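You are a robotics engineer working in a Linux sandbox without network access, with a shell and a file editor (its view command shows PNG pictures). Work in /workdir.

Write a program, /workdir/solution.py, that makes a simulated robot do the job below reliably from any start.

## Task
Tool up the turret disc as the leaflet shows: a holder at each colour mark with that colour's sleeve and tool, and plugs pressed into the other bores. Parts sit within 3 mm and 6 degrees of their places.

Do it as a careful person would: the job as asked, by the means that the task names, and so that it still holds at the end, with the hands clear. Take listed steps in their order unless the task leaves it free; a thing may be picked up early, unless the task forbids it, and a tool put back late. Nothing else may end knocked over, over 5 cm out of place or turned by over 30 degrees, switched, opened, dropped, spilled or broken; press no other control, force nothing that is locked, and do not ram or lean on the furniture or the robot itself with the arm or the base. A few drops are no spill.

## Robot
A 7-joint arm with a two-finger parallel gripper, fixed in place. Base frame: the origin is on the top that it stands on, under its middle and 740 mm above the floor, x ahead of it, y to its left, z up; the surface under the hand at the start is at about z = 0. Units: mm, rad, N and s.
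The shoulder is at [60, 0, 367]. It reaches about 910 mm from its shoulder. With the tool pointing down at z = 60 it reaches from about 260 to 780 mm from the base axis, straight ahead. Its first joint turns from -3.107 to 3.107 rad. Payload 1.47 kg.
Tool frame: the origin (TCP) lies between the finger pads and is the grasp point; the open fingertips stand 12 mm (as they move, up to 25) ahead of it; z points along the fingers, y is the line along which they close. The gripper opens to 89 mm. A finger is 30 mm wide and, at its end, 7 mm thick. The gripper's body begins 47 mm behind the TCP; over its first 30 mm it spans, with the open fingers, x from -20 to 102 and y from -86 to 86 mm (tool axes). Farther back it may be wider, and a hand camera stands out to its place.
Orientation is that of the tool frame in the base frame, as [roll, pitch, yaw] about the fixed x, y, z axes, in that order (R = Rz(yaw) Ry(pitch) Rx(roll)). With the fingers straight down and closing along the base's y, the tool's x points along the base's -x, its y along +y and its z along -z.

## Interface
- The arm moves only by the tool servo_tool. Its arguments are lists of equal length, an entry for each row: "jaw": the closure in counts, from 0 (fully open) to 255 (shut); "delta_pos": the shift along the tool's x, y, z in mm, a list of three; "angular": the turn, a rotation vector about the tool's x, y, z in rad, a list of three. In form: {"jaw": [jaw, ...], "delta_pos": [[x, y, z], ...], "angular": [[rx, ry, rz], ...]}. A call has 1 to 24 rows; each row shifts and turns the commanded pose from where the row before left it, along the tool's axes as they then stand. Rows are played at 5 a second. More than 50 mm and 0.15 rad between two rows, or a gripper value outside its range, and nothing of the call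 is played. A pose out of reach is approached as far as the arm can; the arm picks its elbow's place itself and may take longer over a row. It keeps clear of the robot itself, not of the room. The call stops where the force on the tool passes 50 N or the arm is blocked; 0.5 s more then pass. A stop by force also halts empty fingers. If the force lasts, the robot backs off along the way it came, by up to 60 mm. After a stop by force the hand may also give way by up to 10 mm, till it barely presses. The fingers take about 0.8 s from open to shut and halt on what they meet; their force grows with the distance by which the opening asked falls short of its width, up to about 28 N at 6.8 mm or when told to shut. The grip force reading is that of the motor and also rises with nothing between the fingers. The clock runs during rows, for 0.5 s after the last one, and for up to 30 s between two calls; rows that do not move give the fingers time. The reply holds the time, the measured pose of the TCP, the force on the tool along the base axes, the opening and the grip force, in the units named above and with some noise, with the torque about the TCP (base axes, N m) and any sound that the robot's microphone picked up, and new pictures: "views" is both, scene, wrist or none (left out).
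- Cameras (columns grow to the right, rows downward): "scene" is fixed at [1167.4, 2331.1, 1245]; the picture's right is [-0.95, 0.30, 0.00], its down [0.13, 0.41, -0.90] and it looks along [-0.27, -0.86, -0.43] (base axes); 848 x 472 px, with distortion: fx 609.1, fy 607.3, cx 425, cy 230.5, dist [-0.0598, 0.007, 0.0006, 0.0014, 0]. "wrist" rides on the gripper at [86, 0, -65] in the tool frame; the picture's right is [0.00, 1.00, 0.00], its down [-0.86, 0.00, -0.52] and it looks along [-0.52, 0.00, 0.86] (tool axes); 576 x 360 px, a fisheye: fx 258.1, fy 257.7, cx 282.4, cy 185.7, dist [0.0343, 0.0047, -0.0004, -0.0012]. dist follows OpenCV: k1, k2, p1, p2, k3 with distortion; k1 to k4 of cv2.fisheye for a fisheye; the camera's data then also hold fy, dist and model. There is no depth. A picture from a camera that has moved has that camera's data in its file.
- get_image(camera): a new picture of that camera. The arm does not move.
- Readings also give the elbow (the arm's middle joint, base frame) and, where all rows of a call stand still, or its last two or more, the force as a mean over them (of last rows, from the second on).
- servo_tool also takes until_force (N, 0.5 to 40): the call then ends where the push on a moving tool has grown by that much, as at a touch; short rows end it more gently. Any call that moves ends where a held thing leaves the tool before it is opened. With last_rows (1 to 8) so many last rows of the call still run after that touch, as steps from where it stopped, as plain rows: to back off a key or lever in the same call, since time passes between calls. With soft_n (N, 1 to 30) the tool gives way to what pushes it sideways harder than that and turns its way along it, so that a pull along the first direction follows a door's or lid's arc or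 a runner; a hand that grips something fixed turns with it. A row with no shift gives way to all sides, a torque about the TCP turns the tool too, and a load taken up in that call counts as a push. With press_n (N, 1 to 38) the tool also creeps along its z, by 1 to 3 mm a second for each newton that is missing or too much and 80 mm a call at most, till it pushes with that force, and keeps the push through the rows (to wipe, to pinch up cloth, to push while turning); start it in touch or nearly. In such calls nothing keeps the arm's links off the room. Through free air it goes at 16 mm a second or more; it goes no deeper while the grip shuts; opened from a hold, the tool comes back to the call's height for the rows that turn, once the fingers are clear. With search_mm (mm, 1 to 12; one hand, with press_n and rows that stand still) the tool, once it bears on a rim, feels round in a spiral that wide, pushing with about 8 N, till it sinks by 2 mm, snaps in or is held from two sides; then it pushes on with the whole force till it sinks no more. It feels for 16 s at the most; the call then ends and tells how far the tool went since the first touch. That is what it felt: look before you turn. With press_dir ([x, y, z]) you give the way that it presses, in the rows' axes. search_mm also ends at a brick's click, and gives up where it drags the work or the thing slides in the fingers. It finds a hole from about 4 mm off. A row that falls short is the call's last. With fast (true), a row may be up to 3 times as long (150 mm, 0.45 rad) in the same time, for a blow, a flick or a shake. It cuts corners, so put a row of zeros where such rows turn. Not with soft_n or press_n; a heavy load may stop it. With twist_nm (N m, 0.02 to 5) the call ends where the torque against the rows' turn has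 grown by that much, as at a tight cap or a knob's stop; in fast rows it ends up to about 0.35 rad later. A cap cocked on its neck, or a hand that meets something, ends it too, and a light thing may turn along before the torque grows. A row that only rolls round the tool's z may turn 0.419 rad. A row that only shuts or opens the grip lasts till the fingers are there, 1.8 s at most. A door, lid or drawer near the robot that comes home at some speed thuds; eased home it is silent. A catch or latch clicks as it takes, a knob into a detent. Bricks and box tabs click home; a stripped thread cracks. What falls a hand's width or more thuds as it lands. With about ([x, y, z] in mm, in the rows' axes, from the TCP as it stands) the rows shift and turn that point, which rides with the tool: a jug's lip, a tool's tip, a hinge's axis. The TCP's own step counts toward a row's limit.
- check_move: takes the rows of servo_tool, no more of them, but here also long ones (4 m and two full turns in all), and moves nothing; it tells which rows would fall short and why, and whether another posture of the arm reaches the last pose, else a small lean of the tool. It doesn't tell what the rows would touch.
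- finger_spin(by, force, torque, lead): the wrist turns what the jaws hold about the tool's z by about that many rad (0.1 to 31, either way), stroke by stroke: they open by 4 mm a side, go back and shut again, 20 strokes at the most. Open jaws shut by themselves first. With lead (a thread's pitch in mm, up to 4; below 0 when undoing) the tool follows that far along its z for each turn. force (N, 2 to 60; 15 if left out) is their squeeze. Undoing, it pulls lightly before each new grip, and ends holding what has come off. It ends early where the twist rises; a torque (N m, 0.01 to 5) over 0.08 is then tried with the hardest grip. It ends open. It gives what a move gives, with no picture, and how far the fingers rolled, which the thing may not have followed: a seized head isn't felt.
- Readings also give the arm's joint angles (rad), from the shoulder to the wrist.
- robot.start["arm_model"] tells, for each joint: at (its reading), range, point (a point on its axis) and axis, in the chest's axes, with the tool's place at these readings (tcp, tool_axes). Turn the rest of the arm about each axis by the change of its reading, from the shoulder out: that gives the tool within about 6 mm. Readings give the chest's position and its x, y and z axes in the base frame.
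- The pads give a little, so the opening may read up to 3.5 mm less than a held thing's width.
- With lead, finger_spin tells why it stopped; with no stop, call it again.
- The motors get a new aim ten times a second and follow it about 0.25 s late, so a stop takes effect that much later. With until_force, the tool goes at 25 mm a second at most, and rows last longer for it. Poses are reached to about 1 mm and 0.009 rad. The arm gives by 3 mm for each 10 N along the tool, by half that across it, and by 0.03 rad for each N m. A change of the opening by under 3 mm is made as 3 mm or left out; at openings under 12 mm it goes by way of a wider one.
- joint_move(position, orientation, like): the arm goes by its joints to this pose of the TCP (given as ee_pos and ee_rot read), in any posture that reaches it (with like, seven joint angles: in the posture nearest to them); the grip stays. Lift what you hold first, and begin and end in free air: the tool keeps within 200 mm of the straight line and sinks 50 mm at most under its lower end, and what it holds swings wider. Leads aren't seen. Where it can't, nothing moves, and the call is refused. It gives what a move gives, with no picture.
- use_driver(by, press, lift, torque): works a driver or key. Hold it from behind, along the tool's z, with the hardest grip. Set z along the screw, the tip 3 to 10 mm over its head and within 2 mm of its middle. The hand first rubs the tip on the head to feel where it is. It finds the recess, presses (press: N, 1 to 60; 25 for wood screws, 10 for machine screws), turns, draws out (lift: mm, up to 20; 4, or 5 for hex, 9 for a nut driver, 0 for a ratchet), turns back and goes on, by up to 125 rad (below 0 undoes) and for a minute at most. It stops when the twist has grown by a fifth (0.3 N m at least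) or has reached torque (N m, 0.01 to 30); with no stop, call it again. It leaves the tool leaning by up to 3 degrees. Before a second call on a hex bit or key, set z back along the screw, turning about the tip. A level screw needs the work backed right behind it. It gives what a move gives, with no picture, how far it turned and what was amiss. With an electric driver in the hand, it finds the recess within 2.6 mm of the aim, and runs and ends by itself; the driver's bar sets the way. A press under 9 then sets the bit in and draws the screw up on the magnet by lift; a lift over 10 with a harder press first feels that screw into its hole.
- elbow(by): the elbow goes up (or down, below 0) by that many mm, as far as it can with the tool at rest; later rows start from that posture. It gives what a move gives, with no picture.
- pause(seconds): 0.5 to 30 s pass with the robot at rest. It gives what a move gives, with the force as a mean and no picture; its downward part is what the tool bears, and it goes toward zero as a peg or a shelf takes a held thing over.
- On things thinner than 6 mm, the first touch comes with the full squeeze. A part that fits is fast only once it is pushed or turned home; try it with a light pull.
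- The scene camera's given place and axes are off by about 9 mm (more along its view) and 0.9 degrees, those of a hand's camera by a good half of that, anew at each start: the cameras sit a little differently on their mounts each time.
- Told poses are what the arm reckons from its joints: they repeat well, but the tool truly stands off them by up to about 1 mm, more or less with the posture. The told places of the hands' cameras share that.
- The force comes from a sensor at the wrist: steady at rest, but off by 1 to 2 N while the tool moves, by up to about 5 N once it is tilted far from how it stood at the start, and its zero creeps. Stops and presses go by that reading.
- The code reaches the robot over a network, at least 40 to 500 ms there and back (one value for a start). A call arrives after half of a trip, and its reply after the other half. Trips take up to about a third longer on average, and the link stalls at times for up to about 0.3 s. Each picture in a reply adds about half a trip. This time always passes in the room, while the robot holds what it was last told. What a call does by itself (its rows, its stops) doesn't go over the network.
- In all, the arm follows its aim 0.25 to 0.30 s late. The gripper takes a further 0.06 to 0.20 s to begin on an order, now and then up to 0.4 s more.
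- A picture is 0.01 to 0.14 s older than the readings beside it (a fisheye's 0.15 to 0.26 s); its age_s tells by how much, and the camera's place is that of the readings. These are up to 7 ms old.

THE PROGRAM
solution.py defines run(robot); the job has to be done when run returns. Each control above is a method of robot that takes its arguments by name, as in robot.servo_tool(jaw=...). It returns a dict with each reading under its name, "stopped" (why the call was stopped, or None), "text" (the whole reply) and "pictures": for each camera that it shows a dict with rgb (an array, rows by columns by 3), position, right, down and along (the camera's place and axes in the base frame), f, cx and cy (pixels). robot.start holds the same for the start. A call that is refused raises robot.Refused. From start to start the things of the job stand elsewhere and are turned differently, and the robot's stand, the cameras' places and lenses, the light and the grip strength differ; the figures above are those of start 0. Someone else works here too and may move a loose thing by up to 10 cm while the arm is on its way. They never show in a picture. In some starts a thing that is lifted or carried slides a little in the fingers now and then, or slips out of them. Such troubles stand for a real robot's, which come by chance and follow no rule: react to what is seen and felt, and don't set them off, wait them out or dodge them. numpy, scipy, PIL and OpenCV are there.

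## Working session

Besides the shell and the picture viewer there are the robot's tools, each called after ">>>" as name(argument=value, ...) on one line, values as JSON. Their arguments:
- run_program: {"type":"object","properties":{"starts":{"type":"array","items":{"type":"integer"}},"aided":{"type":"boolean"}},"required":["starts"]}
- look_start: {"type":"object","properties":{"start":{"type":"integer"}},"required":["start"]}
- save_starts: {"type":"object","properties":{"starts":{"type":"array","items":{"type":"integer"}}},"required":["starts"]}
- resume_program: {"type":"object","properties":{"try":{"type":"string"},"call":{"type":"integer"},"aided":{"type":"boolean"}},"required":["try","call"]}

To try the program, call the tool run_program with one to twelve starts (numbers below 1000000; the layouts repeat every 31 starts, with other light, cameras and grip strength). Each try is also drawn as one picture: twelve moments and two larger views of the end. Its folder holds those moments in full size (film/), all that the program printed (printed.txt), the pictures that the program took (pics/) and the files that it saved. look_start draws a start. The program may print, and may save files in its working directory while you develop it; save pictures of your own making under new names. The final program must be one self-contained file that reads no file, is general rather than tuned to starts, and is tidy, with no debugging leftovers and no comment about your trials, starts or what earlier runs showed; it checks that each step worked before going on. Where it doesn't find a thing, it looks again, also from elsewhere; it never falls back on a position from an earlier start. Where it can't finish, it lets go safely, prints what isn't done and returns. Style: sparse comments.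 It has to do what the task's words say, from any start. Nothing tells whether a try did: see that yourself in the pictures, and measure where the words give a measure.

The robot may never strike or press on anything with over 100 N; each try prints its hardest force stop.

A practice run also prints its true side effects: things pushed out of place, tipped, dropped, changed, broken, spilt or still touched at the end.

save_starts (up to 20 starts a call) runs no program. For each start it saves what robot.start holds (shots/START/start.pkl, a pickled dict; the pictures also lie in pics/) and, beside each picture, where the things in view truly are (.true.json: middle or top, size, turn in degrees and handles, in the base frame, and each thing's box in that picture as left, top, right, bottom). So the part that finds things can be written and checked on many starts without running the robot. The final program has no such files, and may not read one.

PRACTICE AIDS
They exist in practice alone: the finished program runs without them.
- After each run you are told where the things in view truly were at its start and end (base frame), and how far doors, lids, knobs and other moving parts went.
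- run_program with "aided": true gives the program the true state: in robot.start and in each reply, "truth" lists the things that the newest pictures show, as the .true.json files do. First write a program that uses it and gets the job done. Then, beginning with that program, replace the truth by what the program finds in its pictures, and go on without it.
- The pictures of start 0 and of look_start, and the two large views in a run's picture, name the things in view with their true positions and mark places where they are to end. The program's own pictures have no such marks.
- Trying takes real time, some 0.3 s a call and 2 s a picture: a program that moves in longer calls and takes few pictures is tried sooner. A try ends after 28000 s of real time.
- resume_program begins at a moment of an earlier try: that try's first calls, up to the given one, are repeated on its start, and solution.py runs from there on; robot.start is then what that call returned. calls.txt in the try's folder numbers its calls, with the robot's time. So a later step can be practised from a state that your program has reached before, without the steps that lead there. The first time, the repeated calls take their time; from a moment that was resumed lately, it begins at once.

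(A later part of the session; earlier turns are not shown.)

View /workdir/dev/wrist_all0.png

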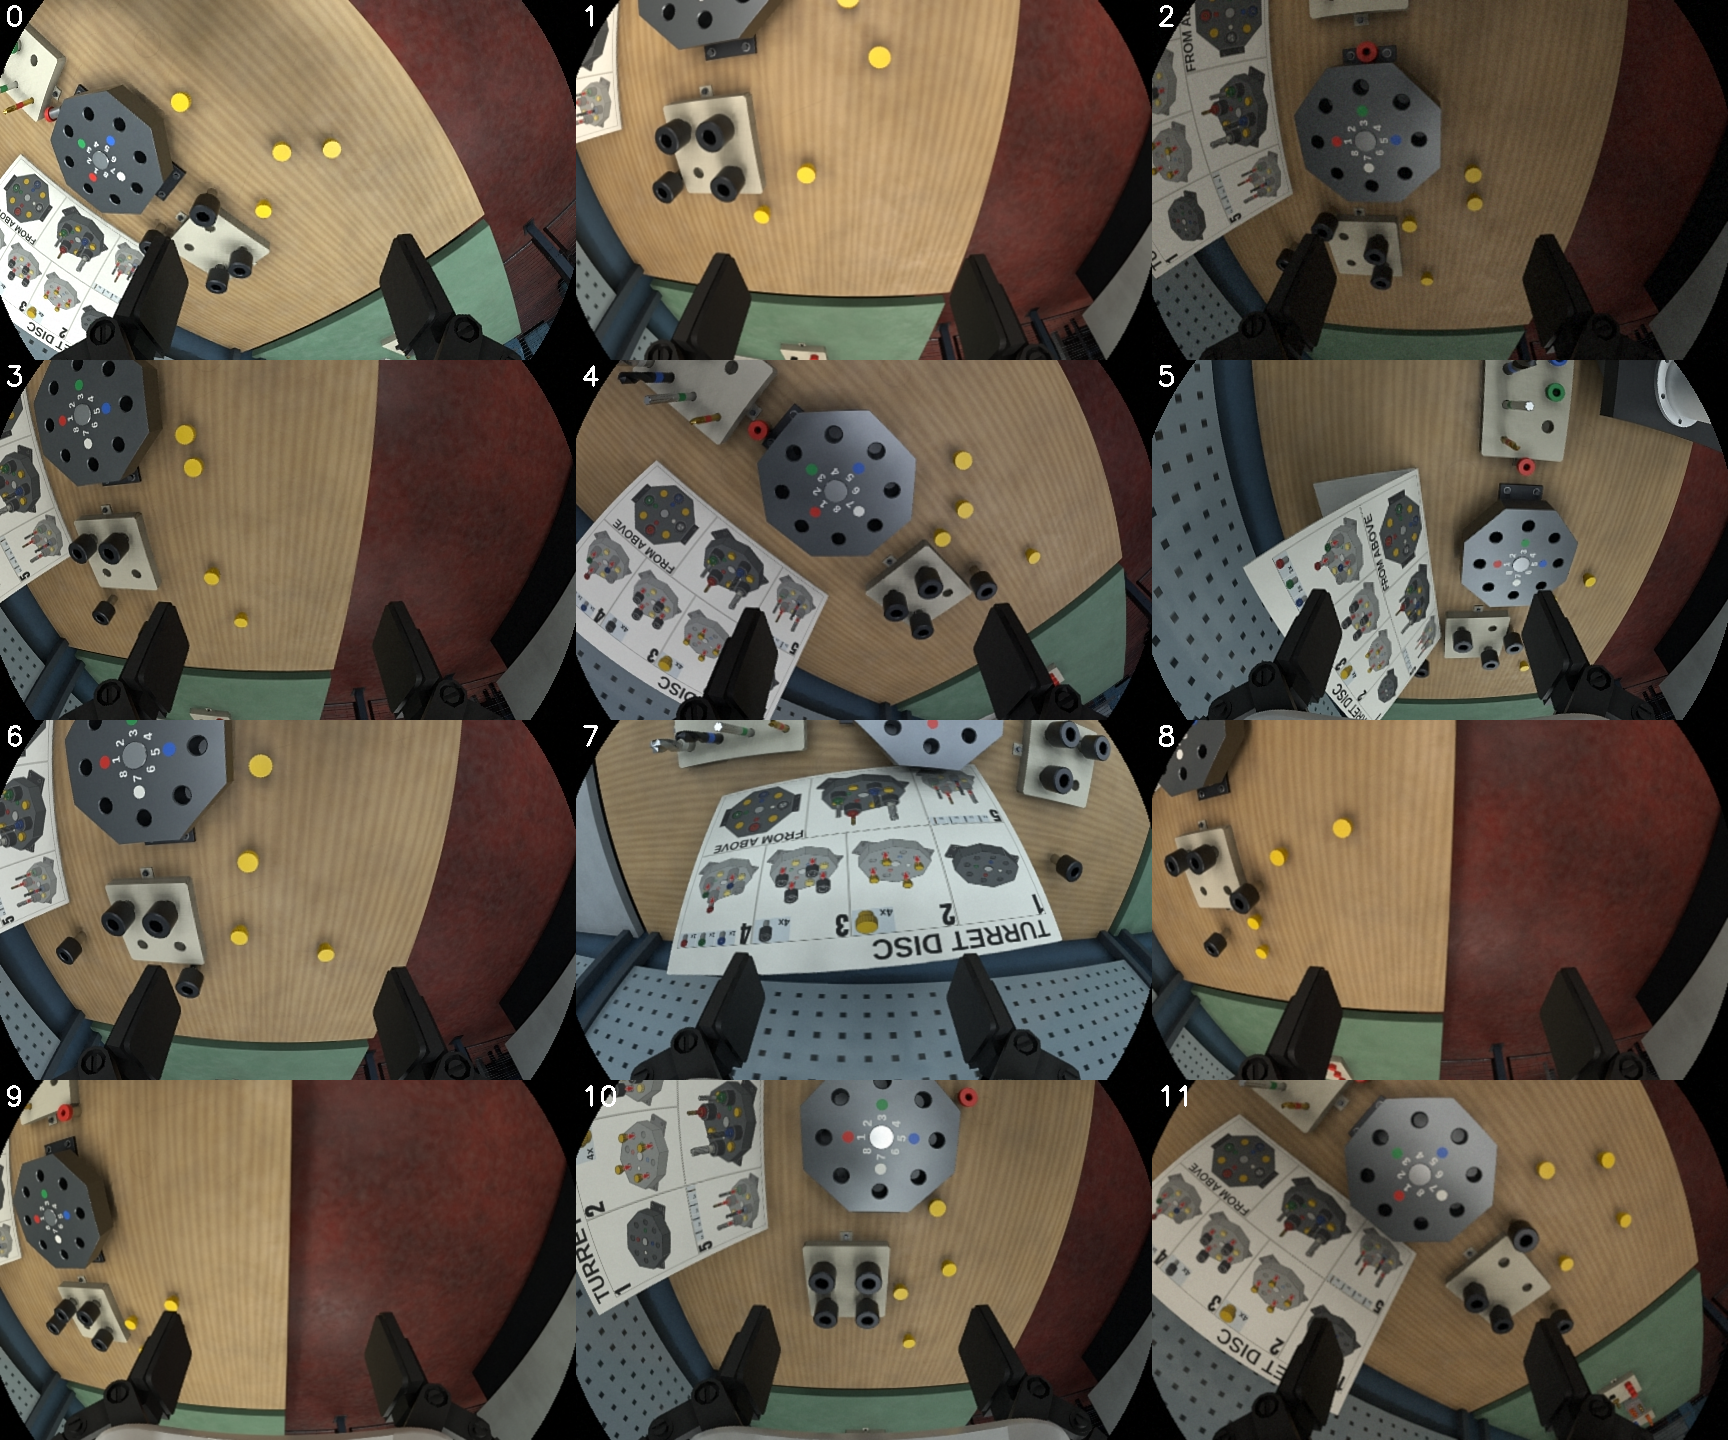

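View /workdir/dev/scene_close.png

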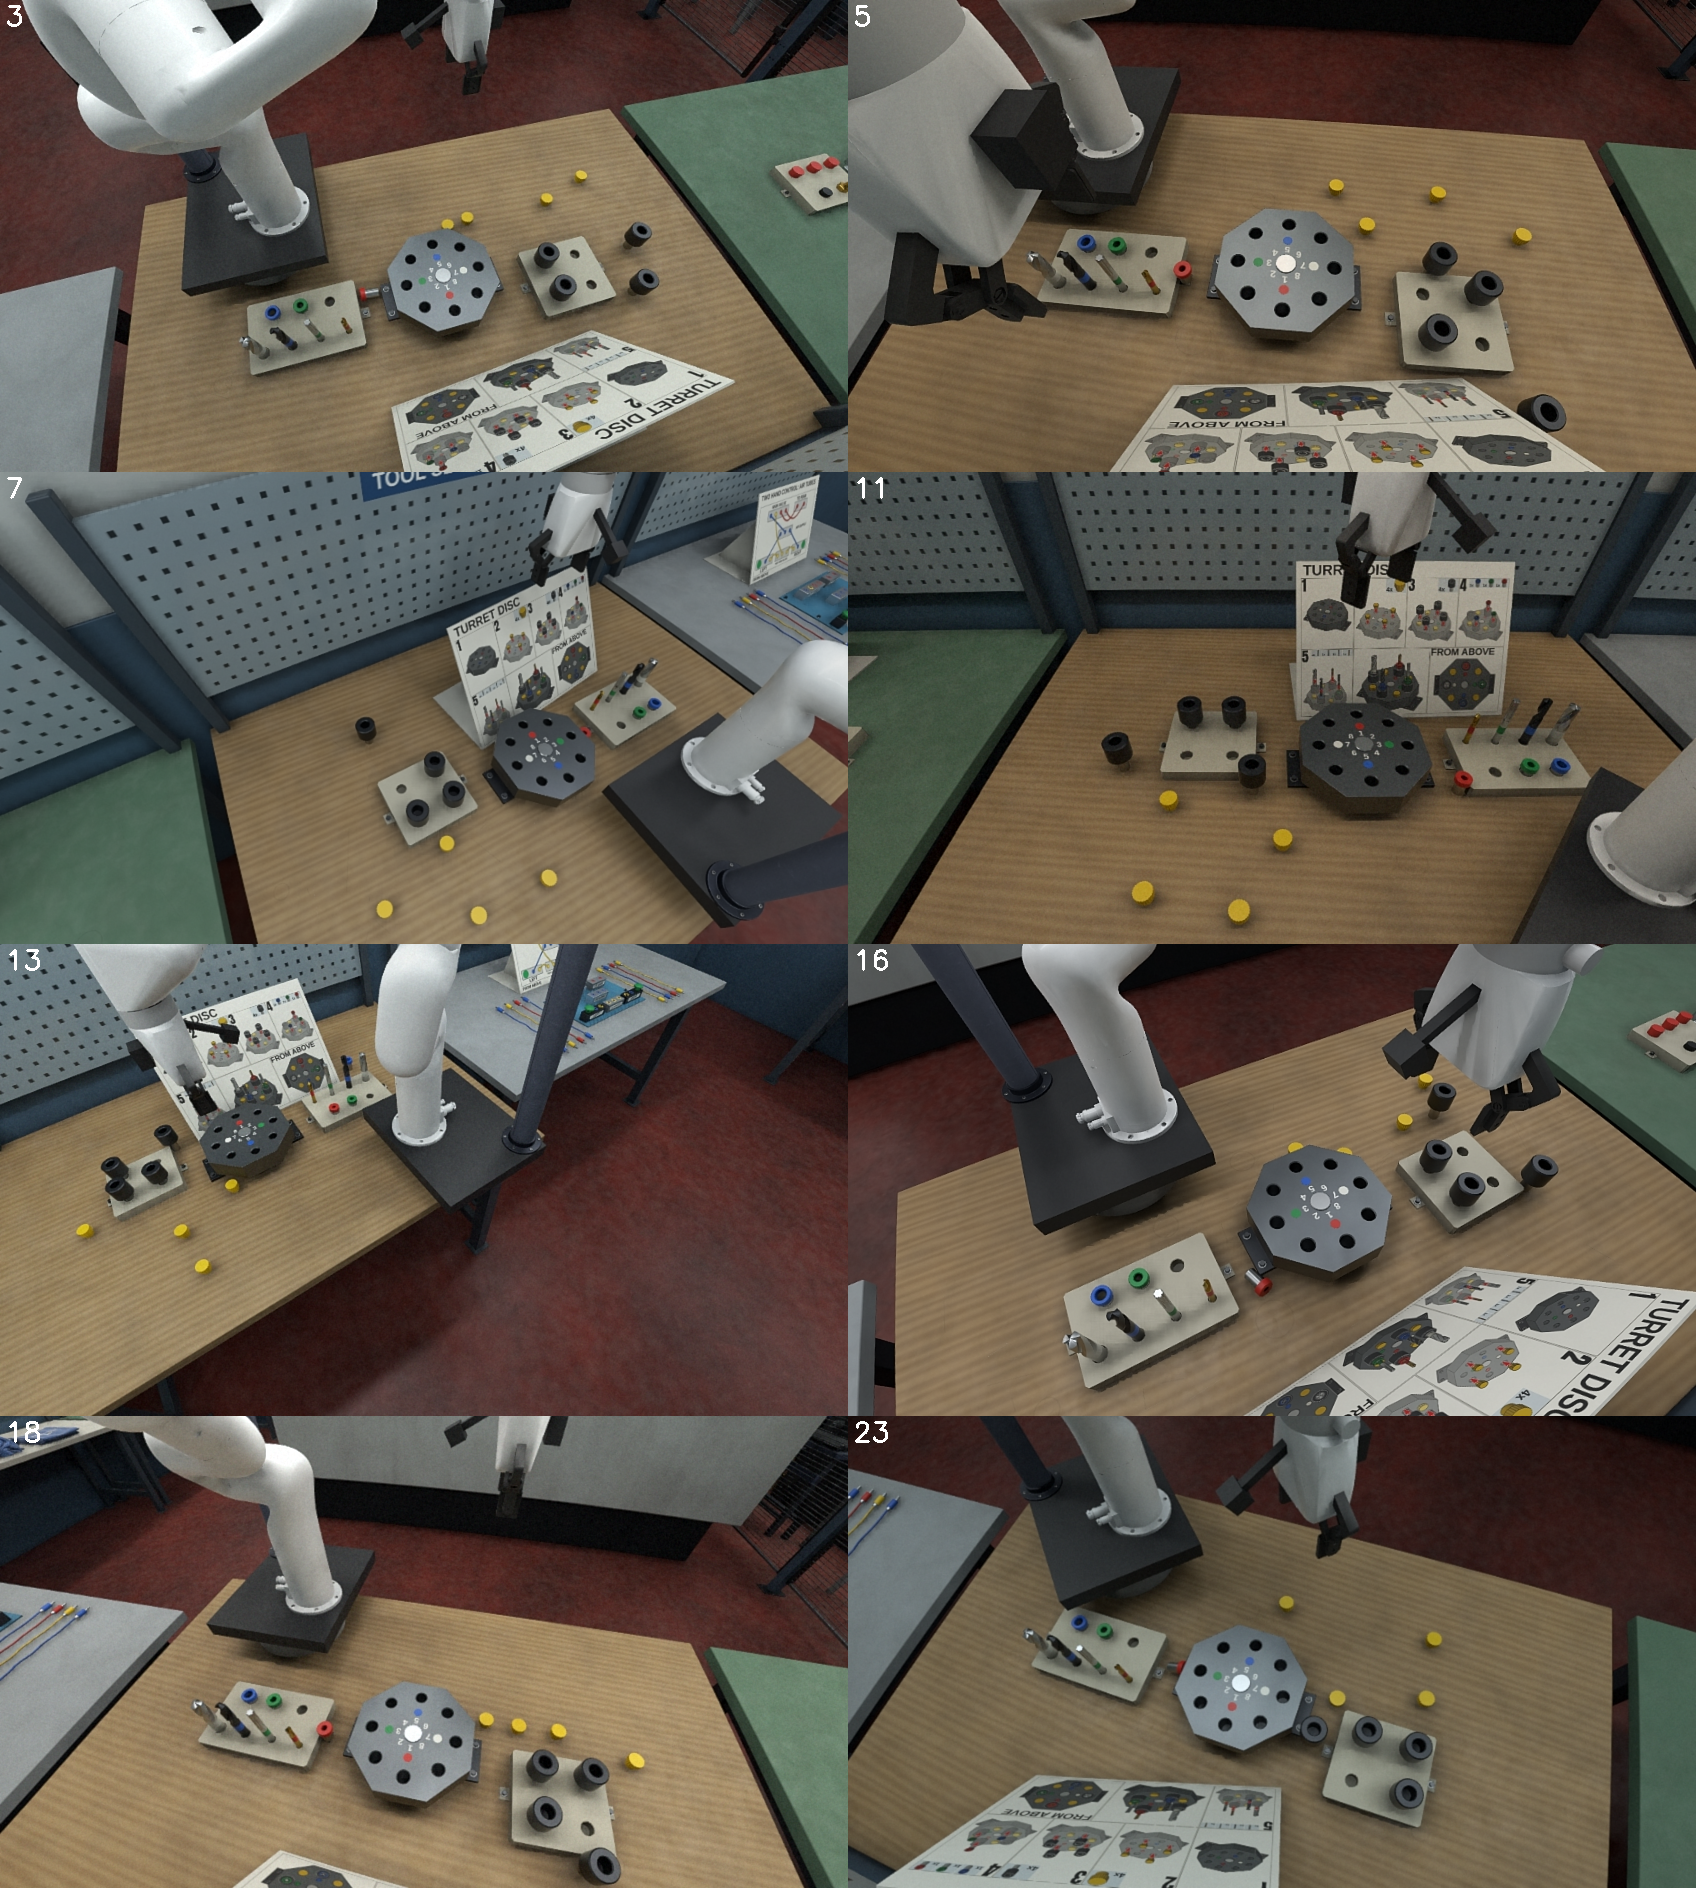

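```bash
cd /workdir; cat > dev/base.py <<'E'
import numpy as np, cv2, pickle, json, time
from scipy.spatial.transform import Rotation as Rot

def unit(v):
    v=np.asarray(v,float); return v/np.linalg.norm(v)
def down(yaw):
    c,s=np.cos(yaw),np.sin(yaw)
    return np.array([[c,s,0],[s,-c,0],[0,0,-1.]])
class Arm:
    def __init__(s,robot):
        s.r=robot; s.jaw=0; s.log=[]; s.take(robot.start)
    def take(s,o):
        s.o=o; s.p=np.array(o['ee_pos'],float); s.R=Rot.from_euler('xyz',o['ee_rot']).as_matrix()
        if o.get('pictures'): s.log.append({k:v for k,v in o.items()})
        return o
    def rows(s,p,R,step=45,turn=0.14):
        rv=Rot.from_matrix(s.R.T@R).as_rotvec()
        n=int(max(1,np.ceil(np.linalg.norm(p-s.p)/step),np.ceil(np.linalg.norm(rv)/turn)))
        d=(np.asarray(p,float)-s.p)/n
        dp=[(s.R@Rot.from_rotvec(rv*i/n).as_matrix()).T@d for i in range(n)]
        return dict(jaw=[s.jaw]*n,delta_pos=[list(map(float,x)) for x in dp],angular=[list(map(float,rv/n))]*n)
    def go(s,p,R=None,views='none',step=45,**kw):
        R=s.R if R is None else R
        p=np.asarray(p,float)
        rows=s.rows(p,R,step)
        while len(rows['jaw'])>24:
            s.take(s.r.servo_tool(**{k:v[:24] for k,v in rows.items()},views='none',**kw))
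            rows={k:v[24:] for k,v in rows.items()}
        o=s.take(s.r.servo_tool(**rows,views=views,**kw))
        if o['stopped']: print('STOP',o['stopped'])
        return o
    def dump(s):
        pickle.dump(s.log,open('log.pkl','wb'))
E
cat dev/base.py > solution.py; cat >> solution.py <<'E'

def cam_pose(target, along, dist, right):
    z=unit(along); y=unit(right); y=unit(y-z*(y@z)); dn=np.cross(z,y)
    Rc=np.column_stack([y,dn,z])
    T=np.column_stack([[0,1,0],unit([-0.856,0,-0.517]),unit([-0.517,0,0.856])])
    R=Rc@T.T
    return np.array(target)-z*dist-R@np.array([86,0,-65.]),R

def run(robot):
    import os,sys
    print(os.getcwd(),sys.version,dir(robot))
    a=Arm(robot)
    print(robot.start.get('truth'))
    o=robot.check_move(jaw=[0],delta_pos=[[0,0,-50]],angular=[[0,0,0]])
    print(o)
    o=a.go([300,150,380],down(np.pi),views='both'); print(o['text'])
    for t,d in [([479,143,133],260),([490,243,170],170),([490,43,170],170),([470,43,90],170),([470,143,90],200)]:
        p,R=cam_pose(t,[1,0,-0.9],d,[0,1,0])
        print(p, robot.check_move(**a.rows(p,R,1000,3))['text'])
        o=a.go(p,R,views='wrist'); print(o['text'])
        if o['stopped']: break
    a.dump()
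E
python3 - <<'E'
import json
for n in ['scene','wrist']:
  for e in json.load(open(f'/workdir/shots/7/pics/000_{n}.true.json'))['things']:
    if e['name']=='leaflet': print(e)
for s in range(31):
  for e in json.load(open(f'/workdir/shots/{s}/pics/000_wrist.true.json'))['things']:
    if e['name']=='leaflet': print(s,e)
E
```

```text
{'name': 'leaflet', 'centre': [479.0, 143.0, 133.0], 'size': [420.0, 193.0, 265.0], 'yaw': -83.0, 'tilt': 0, 'foot_top_z': [0.0, 265.0], 'box': [433, 93, 597, 278]}
{'name': 'leaflet', 'centre': [479.0, 143.0, 133.0], 'size': [420.0, 193.0, 265.0], 'yaw': -83.0, 'tilt': 0, 'foot_top_z': [0.0, 265.0], 'box': [91, 57, 483, 254]}
2 {'name': 'leaflet', 'centre': [413.0, -434.0, 133.0], 'size': [420.0, 193.0, 265.0], 'yaw': 176.0, 'tilt': 0, 'foot_top_z': [0.0, 265.0], 'box': [-17, -102, 193, 318]}
4 {'name': 'leaflet', 'centre': [594.0, -120.0, 133.0], 'size': [420.0, 193.0, 265.0], 'yaw': -135.0, 'tilt': 0, 'foot_top_z': [0.0, 265.0], 'box': [-21, 82, 258, 386]}
5 {'name': 'leaflet', 'centre': [470.0, -471.0, 133.0], 'size': [420.0, 193.0, 265.0], 'yaw': -174.0, 'tilt': 0, 'foot_top_z': [0.0, 265.0], 'box': [93, 108, 290, 363]}
7 {'name': 'leaflet', 'centre': [479.0, 143.0, 133.0], 'size': [420.0, 193.0, 265.0], 'yaw': -83.0, 'tilt': 0, 'foot_top_z': [0.0, 265.0], 'box': [91, 57, 483, 254]}
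10 {'name': 'leaflet', 'centre': [286.0, -488.0, 133.0], 'size': [420.0, 193.0, 265.0], 'yaw': 176.0, 'tilt': 0, 'foot_top_z': [0.0, 265.0], 'box': [-23, -118, 230, 255]}
11 {'name': 'leaflet', 'centre': [523.0, -174.0, 133.0], 'size': [420.0, 193.0, 265.0], 'yaw': -133.0, 'tilt': 0, 'foot_top_z': [0.0, 265.0], 'box': [-15, 6, 268, 341]}
13 {'name': 'leaflet', 'centre': [302.0, -463.0, 133.0], 'size': [420.0, 193.0, 265.0], 'yaw': -180.0, 'tilt': 0, 'foot_top_z': [0.0, 265.0], 'box': [-19, -114, 204, 296]}
14 {'name': 'leaflet', 'centre': [219.0, -497.0, 133.0], 'size': [420.0, 193.0, 265.0], 'yaw': -162.0, 'tilt': 0, 'foot_top_z': [0.0, 265.0], 'box': [50, 29, 306, 352]}
16 {'name': 'leaflet', 'centre': [205.0, -552.0, 133.0], 'size': [420.0, 193.0, 265.0], 'yaw': -177.0, 'tilt': 0, 'foot_top_z': [0.0, 265.0], 'box': [-19, -118, 236, 307]}
17 {'name': 'leaflet', 'centre': [560.0, -187.0, 133.0], 'size': [420.0, 193.0, 265.0], 'yaw': -127.0, 'tilt': 0, 'foot_top_z': [0.0, 265.0], 'box': [-17, 5, 298, 326]}
20 {'name': 'leaflet', 'centre': [547.0, -173.0, 133.0], 'size': [420.0, 193.0, 265.0], 'yaw': -154.0, 'tilt': 0, 'foot_top_z': [0.0, 265.0], 'box': [31, 19, 348, 371]}
21 {'name': 'leaflet', 'centre': [573.0, 293.0, 133.0], 'size': [420.0, 193.0, 265.0], 'yaw': -101.0, 'tilt': 0, 'foot_top_z': [0.0, 265.0], 'box': [92, 111, 399, 323]}
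22 {'name': 'leaflet', 'centre': [557.0, -117.0, 133.0], 'size': [420.0, 193.0, 265.0], 'yaw': -138.0, 'tilt': 0, 'foot_top_z': [0.0, 265.0], 'box': [-5, 35, 305, 360]}
25 {'name': 'leaflet', 'centre': [529.0, -186.0, 133.0], 'size': [420.0, 193.0, 265.0], 'yaw': -150.0, 'tilt': 0, 'foot_top_z': [0.0, 265.0], 'box': [-15, 34, 224, 346]}
28 {'name': 'leaflet', 'centre': [550.0, 192.0, 133.0], 'size': [420.0, 193.0, 265.0], 'yaw': -91.0, 'tilt': 0, 'foot_top_z': [0.0, 265.0], 'box': [31, 201, 284, 390]}
29 {'name': 'leaflet', 'centre': [196.0, -485.0, 133.0], 'size': [420.0, 193.0, 265.0], 'yaw': 178.0, 'tilt': 0, 'foot_top_z': [0.0, 265.0], 'box': [-21, -116, 216, 126]}
```

```bash
cd /workdir; cat dev/base.py > solution.py; cat >> solution.py <<'E'

def cam_pose(target, along, dist, right):
    z=unit(along); y=unit(right); y=unit(y-z*(y@z)); dn=np.cross(z,y)
    Rc=np.column_stack([y,dn,z])
    T=np.column_stack([[0,1,0],unit([-0.856,0,-0.517]),unit([-0.517,0,0.856])])
    R=Rc@T.T
    return np.array(target)-z*dist-R@np.array([86,0,-65.]),R

def run(robot):
    import os,sys
    print(os.getcwd(),sys.version,dir(robot))
    a=Arm(robot)
    print(robot.start.get('truth'))
    o=robot.check_move(jaw=[0],delta_pos=[[0,0,-50]],angular=[[0,0,0]])
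    print(o)
    o=a.go([350,150,400],down(np.pi),views='both'); print(o['text'])
    c=np.array([450,140,133.]); ex=np.array([0.12,-0.99,0]); up=np.array([0.45,0.055,0.89])
    for u,v,d in [(0,30,230),(-110,70,170),(0,70,170),(110,70,170),(110,-10,190),(-10,-10,190),(-110,-10,190)]:
        p,R=cam_pose(c+u*ex+v*up,[1,0.12,-0.7],d,-ex)
        print(p, robot.check_move(**a.rows(p,R,1000,3))['text'])
        o=a.go(p,R,views='wrist'); print(o['text'])
        if o['stopped']: break
    a.dump()
E
```

```text
(no output)
```

>>> run_program(starts=[7], aided=true)

```text
start 7: the program ran to its end; ended at 16 s after 16 calls; force stops 0; side effects: none; picture: runs/004_start7/film.png
truly, at the start (base frame, mm): tool holder middle [280.0, 550.0, 42.0], turned -90.0 degrees; red sleeve middle [265.0, 129.0, 27.0], turned -74.0 degrees; spot drill middle [313.0, 48.0, 51.0], turned -90.0 degrees; tool holder middle [280.0, 470.0, 42.0], turned -90.0 degrees; green sleeve middle [243.0, -35.0, 25.0], turned -90.0 degrees; reamer middle [313.0, -7.0, 66.0], turned -90.0 degrees; tool holder middle [511.0, 560.0, 36.0], turned 32.0 degrees; blue sleeve middle [243.0, -90.0, 25.0], turned -90.0 degrees; twist drill middle [313.0, -62.0, 69.0], turned -90.0 degrees; tool holder middle [355.0, 470.0, 42.0], turned -90.0 degrees; core drill middle [313.0, -117.0, 61.0], turned -90.0 degrees; blanking plug middle [168.0, 677.0, 12.0], turned -75.0 degrees; blanking plug middle [80.0, 538.0, 12.0], turned -100.0 degrees; blanking plug middle [213.0, 523.0, 12.0], turned 73.0 degrees; blanking plug middle [68.0, 392.0, 12.0], turned -24.0 degrees; leaflet middle [479.0, 143.0, 133.0], turned -83.0 degrees
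truly, at the end (base frame, mm): tool holder middle [280.0, 550.0, 42.0], turned -90.0 degrees; red sleeve middle [265.0, 129.0, 27.0], turned -74.0 degrees; spot drill middle [313.0, 48.0, 51.0], turned -90.0 degrees; tool holder middle [280.0, 470.0, 42.0], turned -90.0 degrees; green sleeve middle [243.0, -35.0, 25.0], turned -90.0 degrees; reamer middle [313.0, -7.0, 66.0], turned -90.0 degrees; tool holder middle [511.0, 560.0, 36.0], turned 32.0 degrees; blue sleeve middle [243.0, -90.0, 25.0], turned -90.0 degrees; twist drill middle [313.0, -62.0, 69.0], turned -90.0 degrees; tool holder middle [355.0, 470.0, 42.0], turned -90.0 degrees; core drill middle [313.0, -117.0, 61.0], turned -90.0 degrees; blanking plug middle [168.0, 677.0, 12.0], turned -75.0 degrees; blanking plug middle [80.0, 538.0, 12.0], turned -100.0 degrees; blanking plug middle [213.0, 523.0, 12.0], turned 73.0 degrees; blanking plug middle [68.0, 392.0, 12.0], turned -24.0 degrees; leaflet middle [479.0, 143.0, 133.0], turned -83.0 degrees
]
chest position: [-0.0, 0.3, 367.0]
chest axes: [[1.0, 0.0001, 0.0], [-0.0001, 1.0, 0.0], [0.0, 0.0, 1.0]]
[447.17955332 139.75902341 268.0469331 ] every row is in reach
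time: 7.4
ee_pos: [446.8, 139.6, 267.3]
ee_rot: [3.137, 0.421, -3.021]
contact_force: [0.5, -1.2, -0.3]
moment: [0.16, 0.06, 0.07]
width: 88.9
grasp_force: 0.0
joint angles: [1.428, -0.648, -1.059, 2.63, -1.122, 0.721, -2.077]
elbow: [82.9, -161.1, 616.2]
joints allow a turn about the tool's z of: [6.283, -1.047]
chest position: [-0.0, 0.2, 367.0]
chest axes: [[1.0, 0.0, 0.0], [0.0, 1.0, 0.0], [0.0, 0.0, 1.0]]
[460.37955332  30.85902341 268.0469331 ] every row is in reach
time: 9.3
ee_pos: [460.8, 30.6, 268.4]
ee_rot: [3.14, 0.421, -3.017]
contact_force: [0.6, -1.3, -0.2]
moment: [0.17, 0.07, 0.08]
width: 88.9
grasp_force: 0.0
joint angles: [1.187, -0.843, -1.14, 2.66, -1.18, 0.775, -2.375]
elbow: [28.0, -207.0, 578.0]
joints allow a turn about the tool's z of: [6.283, -0.698]
chest position: [-0.0, 0.2, 367.0]
chest axes: [[1.0, 0.0, 0.0], [0.0, 1.0, 0.0], [0.0, 0.0, 1.0]]
[408.07351971  24.50229937 208.26115663] every row is in reach
time: 10.8
ee_pos: [408.8, 25.1, 208.2]
ee_rot: [-3.136, 0.427, -3.027]
contact_force: [0.7, -1.2, -0.4]
moment: [0.17, 0.08, 0.08]
width: 88.9
grasp_force: 0.0
joint angles: [1.049, -0.831, -1.218, 2.861, -1.429, 0.644, -2.236]
elbow: [1.0, -202.0, 578.1]
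joints allow a turn about the tool's z of: [6.283, -0.698]
chest position: [-0.0, 0.2, 367.0]
chest axes: [[1.0, 0.0, 0.0], [0.0, 1.0, 0.0], [0.0, 0.0, 1.0]]
[393.67351971 143.30229937 208.26115663] every row is in reach
time: 12.9
ee_pos: [392.9, 143.5, 208.7]
ee_rot: [-3.14, 0.419, -3.016]
contact_force: [0.6, -1.2, -0.3]
moment: [0.16, 0.06, 0.08]
width: 88.9
grasp_force: 0.0
joint angles: [1.405, -0.613, -1.093, 2.806, -1.346, 0.614, -1.84]
elbow: [81.0, -153.8, 621.0]
joints allow a turn about the tool's z of: [6.283, -1.222]
chest position: [-0.0, 0.2, 367.0]
chest axes: [[1.0, 0.0001, 0.0], [-0.0001, 1.0, 0.0], [0.0, 0.0, 1.0]]
[381.67351971 242.30229937 208.26115663] every row is in reach
time: 15.4
ee_pos: [382.0, 240.6, 208.1]
ee_rot: [-3.138, 0.419, -3.018]
contact_force: [0.4, -1.3, -0.2]
moment: [0.18, 0.04, 0.08]
width: 88.9
grasp_force: 0.1
joint angles: [1.751, -0.332, -1.107, 2.66, -1.164, 0.536, -1.648]
elbow: [119.1, -63.9, 652.0]
joints allow a turn about the tool's z of: [4.887, -1.396]
chest position: [-0.0, 0.2, 367.0]
chest axes: [[1.0, 0.0, 0.0], [0.0, 1.0, 0.0], [0.0, 0.0, 1.0]]
```

```bash
cd /workdir; ls -R runs/004_start7; head -c 2500 runs/004_start7/printed.txt; cat runs/004_start7/calls.txt | head -20
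```

```text
runs/004_start7:
calls.txt
film
film.png
log.pkl
pics
printed.txt
solution.py

runs/004_start7/film:
00_0s.png
01_0s.png
02_2s.png
03_2s.png
04_2s.png
05_7s.png
06_7s.png
07_13s.png
08_13s.png
09_13s.png
10_16s.png
11_16s.png

runs/004_start7/pics:
000_scene.json
000_scene.png
000_wrist.json
000_wrist.png
002_scene.json
002_scene.png
002_wrist.json
002_wrist.png
004_wrist.json
004_wrist.png
006_wrist.json
006_wrist.png
008_wrist.json
008_wrist.png
011_wrist.json
011_wrist.png
013_wrist.json
013_wrist.png
015_wrist.json
015_wrist.png
018_wrist.json
018_wrist.png
/workdir/runs/004_start7 3.13.15 (main, Aug  5 2026, 12:25:43) [GCC 15.3.0] ['Refused', '__class__', '__delattr__', '__dict__', '__dir__', '__doc__', '__eq__', '__firstlineno__', '__format__', '__ge__', '__getattr__', '__getattribute__', '__getstate__', '__gt__', '__hash__', '__init__', '__init_subclass__', '__le__', '__lt__', '__module__', '__ne__', '__new__', '__reduce__', '__reduce_ex__', '__repr__', '__setattr__', '__sizeof__', '__static_attributes__', '__str__', '__subclasshook__', '__weakref__', '_answer', '_n', 'start']
[{'name': 'tool holder', 'centre': [280.0, 550.0, 42.0], 'size': [44.0, 44.0, 72.0], 'yaw': -90.0, 'tilt': 0, 'foot_top_z': [6.0, 78.0]}, {'name': 'red sleeve', 'centre': [265.0, 129.0, 27.0], 'size': [28.0, 28.0, 38.0], 'yaw': -74.0, 'tilt': 0, 'foot_top_z': [8.0, 46.0]}, {'name': 'spot drill', 'centre': [313.0, 48.0, 51.0], 'size': [10.0, 10.0, 89.0], 'yaw': -90.0, 'tilt': 0, 'foot_top_z': [6.0, 95.0]}, {'name': 'tool holder', 'centre': [280.0, 470.0, 42.0], 'size': [44.0, 44.0, 72.0], 'yaw': -90.0, 'tilt': 0, 'foot_top_z': [6.0, 78.0]}, {'name': 'green sleeve', 'centre': [243.0, -35.0, 25.0], 'size': [28.0, 28.0, 38.0], 'yaw': -90.0, 'tilt': 0, 'foot_top_z': [6.0, 44.0]}, {'name':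 'reamer', 'centre': [313.0, -7.0, 66.0], 'size': [12.0, 12.0, 120.0], 'yaw': -90.0, 'tilt': 0, 'foot_top_z': [6.0, 126.0]}, {'name': 'tool holder', 'centre': [511.0, 560.0, 36.0], 'size': [44.0, 44.0, 72.0], 'yaw': 32.0, 'tilt': 0, 'foot_top_z': [0.0, 72.0]}, {'name': 'blue sleeve', 'centre': [243.0, -90.0, 25.0], 'size': [28.0, 28.0, 38.0], 'yaw': -90.0, 'tilt': 0, 'foot_top_z': [6.0, 44.0]}, {'name': 'twist drill', 'centre': [313.0, -62.0, 69.0], 'size': [16.0, 16.0, 125.0], 'yaw': -90.0, 'tilt': 0, 'foot_top_z': [6.0, 131.0]}, {'name': 'tool holder', 'centre': [355.0, 470.0, 42.0], 'size': [44.0, 44.0, 72.0], 'yaw': -90.0, 'tilt': 0, 'foot_top_z': [6.0, 78.0]}, {'name': 'core drill', 'centre': [313.0, -117.0, 61.0], 'size': [20.0, 20.0, 110.0], 'yaw': -90.0, 'tilt': 0, 'foot_top_z': [6.0, 116.0]}, {'name': 'blanking plug', 'centre': [168.0, 677.0, 12.0], 'size': [28.0, 28.0, 24.0], 'yaw': -75.0, 'tilt': 0, 'foot_top_z': [0.0, 24.0]}, {'name': 'blanking plug', 'centre': [80.0, 538.0, 12.0], 'size': [28.0, 28.0, 24.0], 'yaw': -100.0, 'tilt': 0, 'foot_top_z': [0.0, 24.0]}, {'name': 'blanking plug', 'centre': [213.0, 523.0, 12.0], 'size': [28.0, 28.0, 24.0], 'yaw': 73.0, 'tilt': 0, 'foot_top_z': [0.0, 24.0]}, {'name': 'blanking plug', 'centre': [68.0, 3921 0.1 s check_move
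2 1.7 s servo_tool
3 2.2 s check_move
4 3.8 s servo_tool
5 4.1 s check_move
6 5.7 s servo_tool
7 6.0 s check_move
8 7.4 s servo_tool
9 7.9 s check_move
10 9.3 s servo_tool
11 9.7 s check_move
12 10.8 s servo_tool
13 11.4 s check_move
14 12.9 s servo_tool
15 13.3 s check_move
16 15.4 s servo_tool
```

```bash
cd /workdir; python3 - <<'E'
import cv2, numpy as np
ims=[cv2.resize(cv2.rotate(cv2.imread(f'runs/004_start7/pics/{n:03d}_wrist.png'),cv2.ROTATE_180),None,fx=1.6,fy=1.6,interpolation=cv2.INTER_CUBIC) for n in [6,8,11,18,15,13]]
cv2.imwrite('dev/v.png',np.vstack([np.hstack(ims[i:i+2]) for i in (0,2,4)]))
E
```

```text
(no output)
```

View /workdir/dev/v.png

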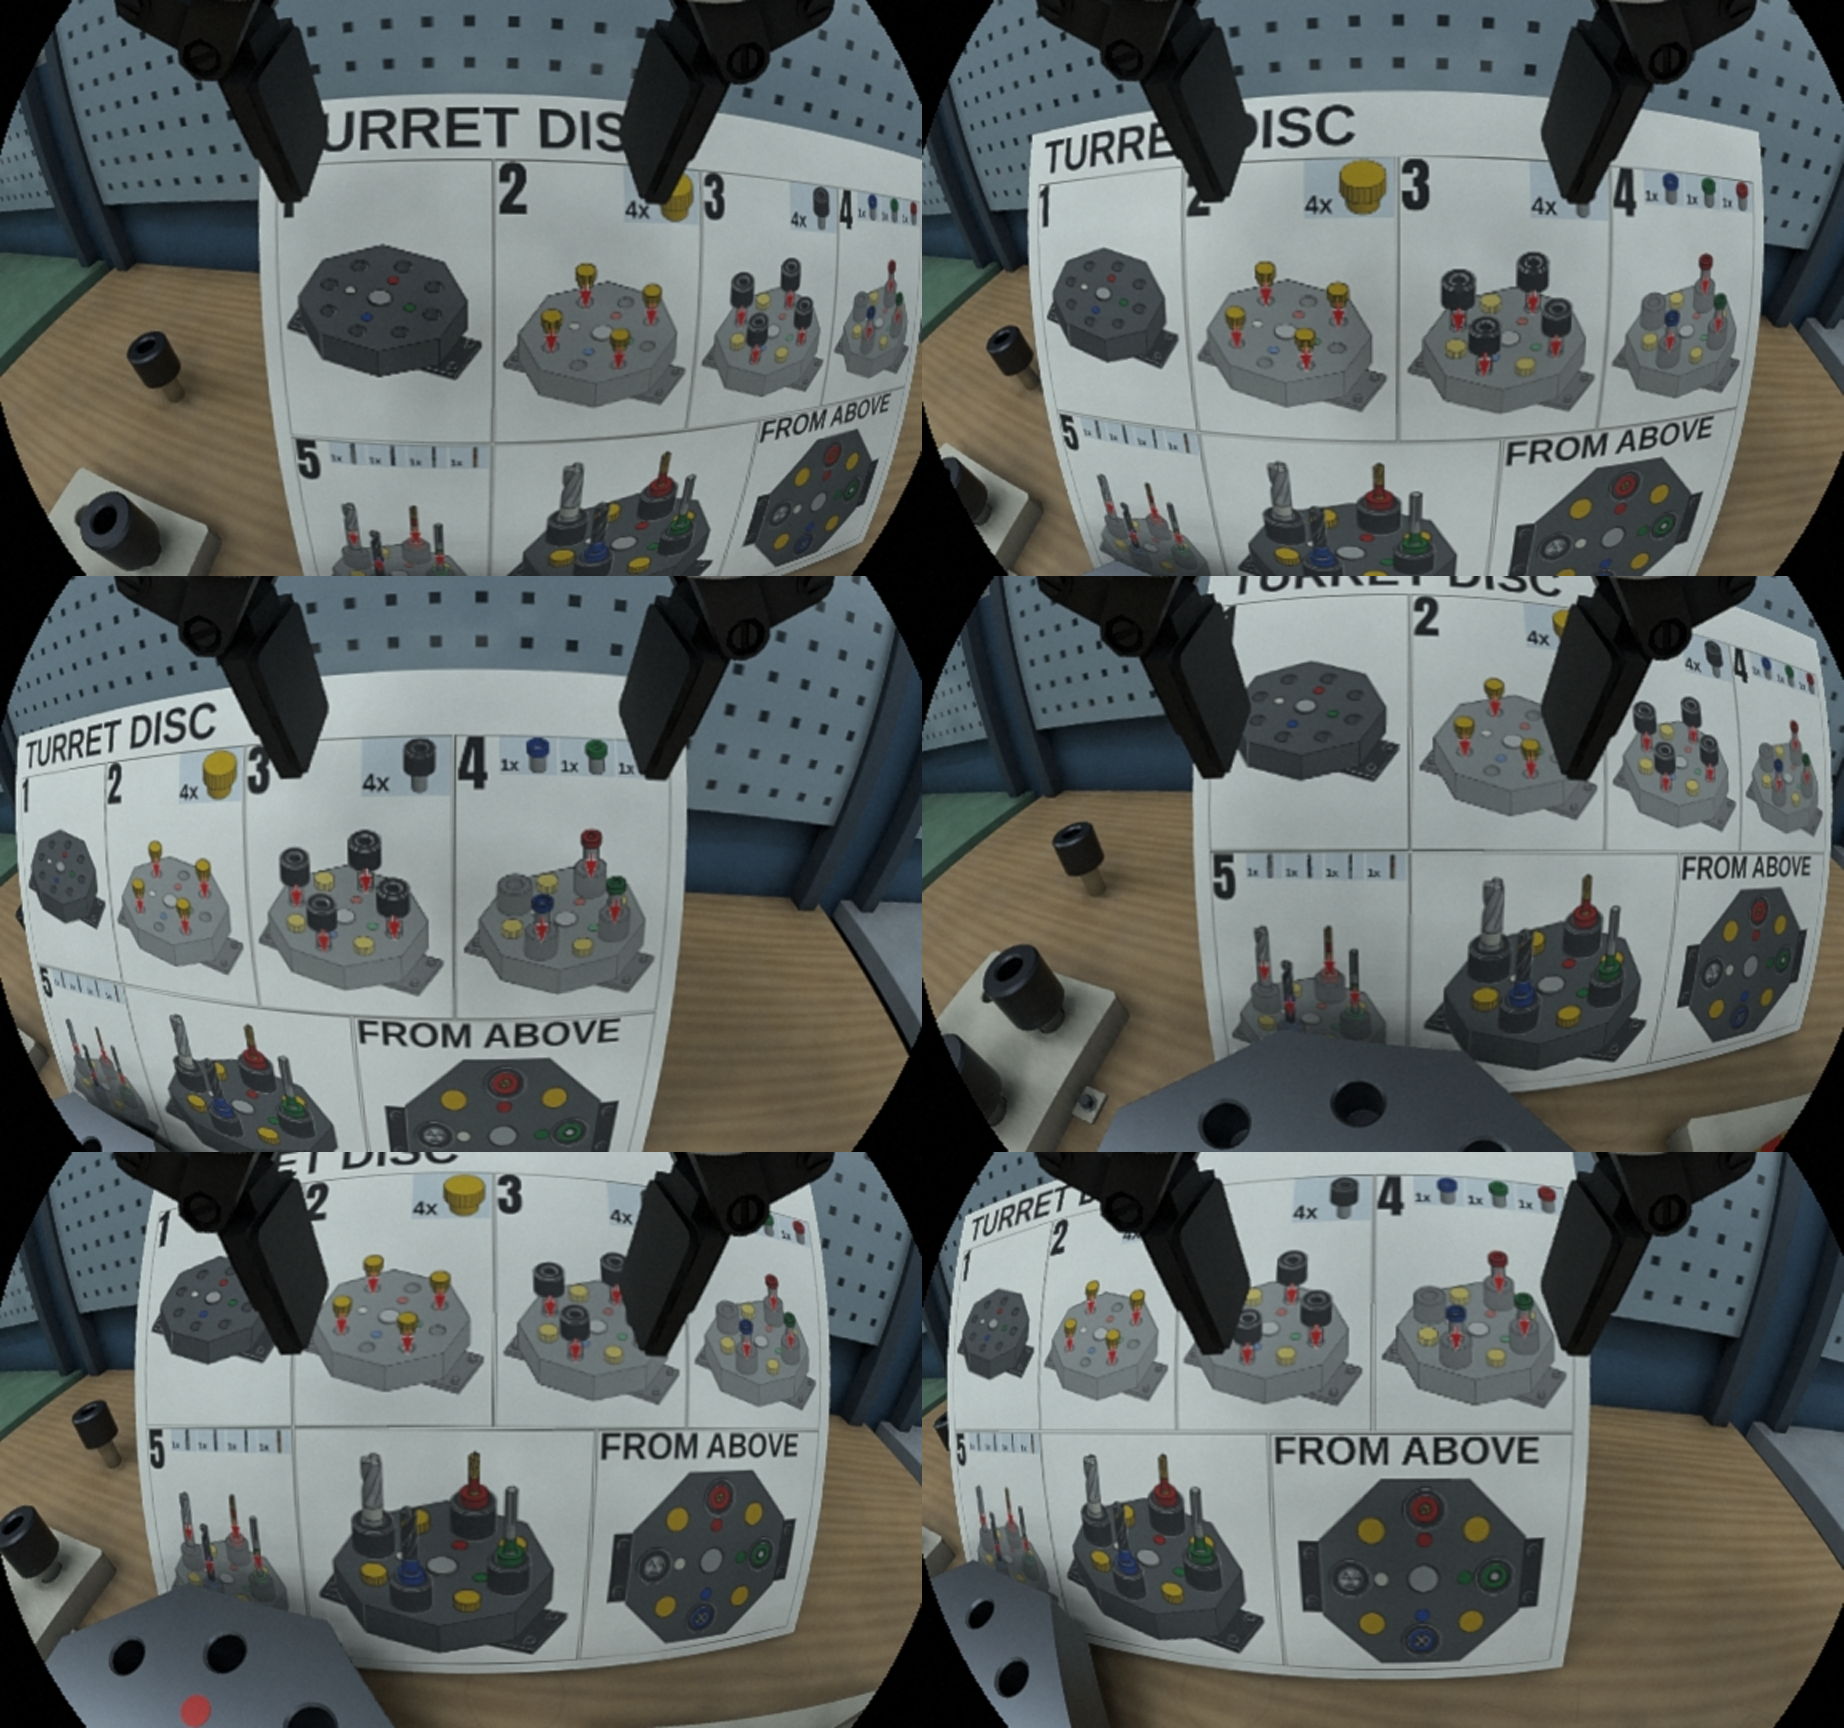

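```bash
cd /workdir
cat >> dev/base.py <<'E'

def cam_pose(target, along, dist, right):
    z=unit(along); y=unit(right); y=unit(y-z*(y@z)); dn=np.cross(z,y)
    Rc=np.column_stack([y,dn,z])
    T=np.column_stack([[0,1,0],unit([-0.856,0,-0.517]),unit([-0.517,0,0.856])])
    R=Rc@T.T
    return np.array(target)-z*dist-R@np.array([86,0,-65.]),R
E
cat > dev/cam.py <<'E'
import numpy as np, cv2, pickle, json
def axes(c): return np.array([c['right'],c['down'],c['along']],float)
def project(c,P):
    q=(np.asarray(P,float)-c['position'])@axes(c).T
    x,y,z=q[...,0],q[...,1],q[...,2]
    k=c['dist']
    if c['model']=='fisheye':
        r=np.hypot(x,y); t=np.arctan2(r,z); t2=t*t
        s=t*(1+t2*(k[0]+t2*(k[1]+t2*(k[2]+t2*k[3]))))/np.maximum(r,1e-9)
        u,v=x*s,y*s
    else:
        x,y=x/z,y/z; r2=x*x+y*y; g=1+r2*(k[0]+r2*(k[1]+r2*k[4]))
        u=x*g+2*k[2]*x*y+k[3]*(r2+2*x*x); v=y*g+k[2]*(r2+2*y*y)+2*k[3]*x*y
    return np.stack([c['f']*u+c['cx'],c['fy']*v+c['cy']],-1)
def ray(c,uv):
    uv=np.asarray(uv,float); sh=uv.shape[:-1]
    K=np.array([[c['f'],0,c['cx']],[0,c['fy'],c['cy']],[0,0,1]])
    if c['model']=='fisheye':
        x=(uv[...,0]-c['cx'])/c['f']; y=(uv[...,1]-c['cy'])/c['fy']; r=np.hypot(x,y); t=r.copy(); k=c['dist']
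        for _ in range(8):
            t2=t*t; t=r/(1+t2*(k[0]+t2*(k[1]+t2*(k[2]+t2*k[3]))))
        s=np.sin(t)/np.maximum(r,1e-9); d=np.stack([x*s,y*s,np.cos(t)],-1)
    else:
        n=cv2.undistortPoints(uv.reshape(-1,1,2),K,np.array(c['dist'],float)).reshape(sh+(2,))
        d=np.concatenate([n,np.ones(sh+(1,))],-1); d/=np.linalg.norm(d,axis=-1,keepdims=True)
    return d@axes(c)
def onplane(c,uv,z):
    d=ray(c,uv); t=(z-c['position'][2])/d[...,2]
    return c['position']+d*t[...,None]
def ortho(c,centre,z,half,res,yaw=0):
    n=int(2*half/res); g=(np.arange(n)-n/2+.5)*res
    U,V=np.meshgrid(g,-g); cs,sn=np.cos(yaw),np.sin(yaw)
    P=np.stack([centre[0]+cs*U-sn*V,centre[1]+sn*U+cs*V,np.full_like(U,z)],-1)
    uv=project(c,P).astype(np.float32)
    return cv2.remap(c['rgb'],uv[...,0],uv[...,1],cv2.INTER_LINEAR)
def start(s): return pickle.load(open(f'/workdir/shots/{s}/start.pkl','rb'))
def truth(s):
    th={}
    for n in ['scene','wrist']:
        for e in json.load(open(f'/workdir/shots/{s}/pics/000_{n}.true.json'))['things']:
            th[(e['name'],tuple(e['centre']))]=e
    return list(th.values())
def grid(ims,n):
    ims=list(ims)
    while len(ims)%n: ims.append(np.zeros_like(ims[0]))
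    return np.vstack([np.hstack(ims[i:i+n]) for i in range(0,len(ims),n)])
def save(im,name='/workdir/dev/v.png'): cv2.imwrite(name,np.ascontiguousarray(im[:,:,::-1]))
E
python3 - <<'E'
import sys; sys.path.insert(0,'dev')
from cam import *
ims=[]
for s,z in [(3,100),(16,100),(7,100),(13,100),(18,100),(23,100)]:
    c=start(s)['pictures']['scene']
    im=ortho(c,(0,0),z,300,1.0)
    for x in range(-300,301,50):
        cv2.line(im,(300+x,0),(300+x,600),(0,255,0) if x==0 else (0,110,0),1); cv2.line(im,(0,300+x),(600,300+x),(0,255,0) if x==0 else (0,110,0),1)
    ims.append(im)
save(grid(ims,3))
E
```

```text
(no output)
```

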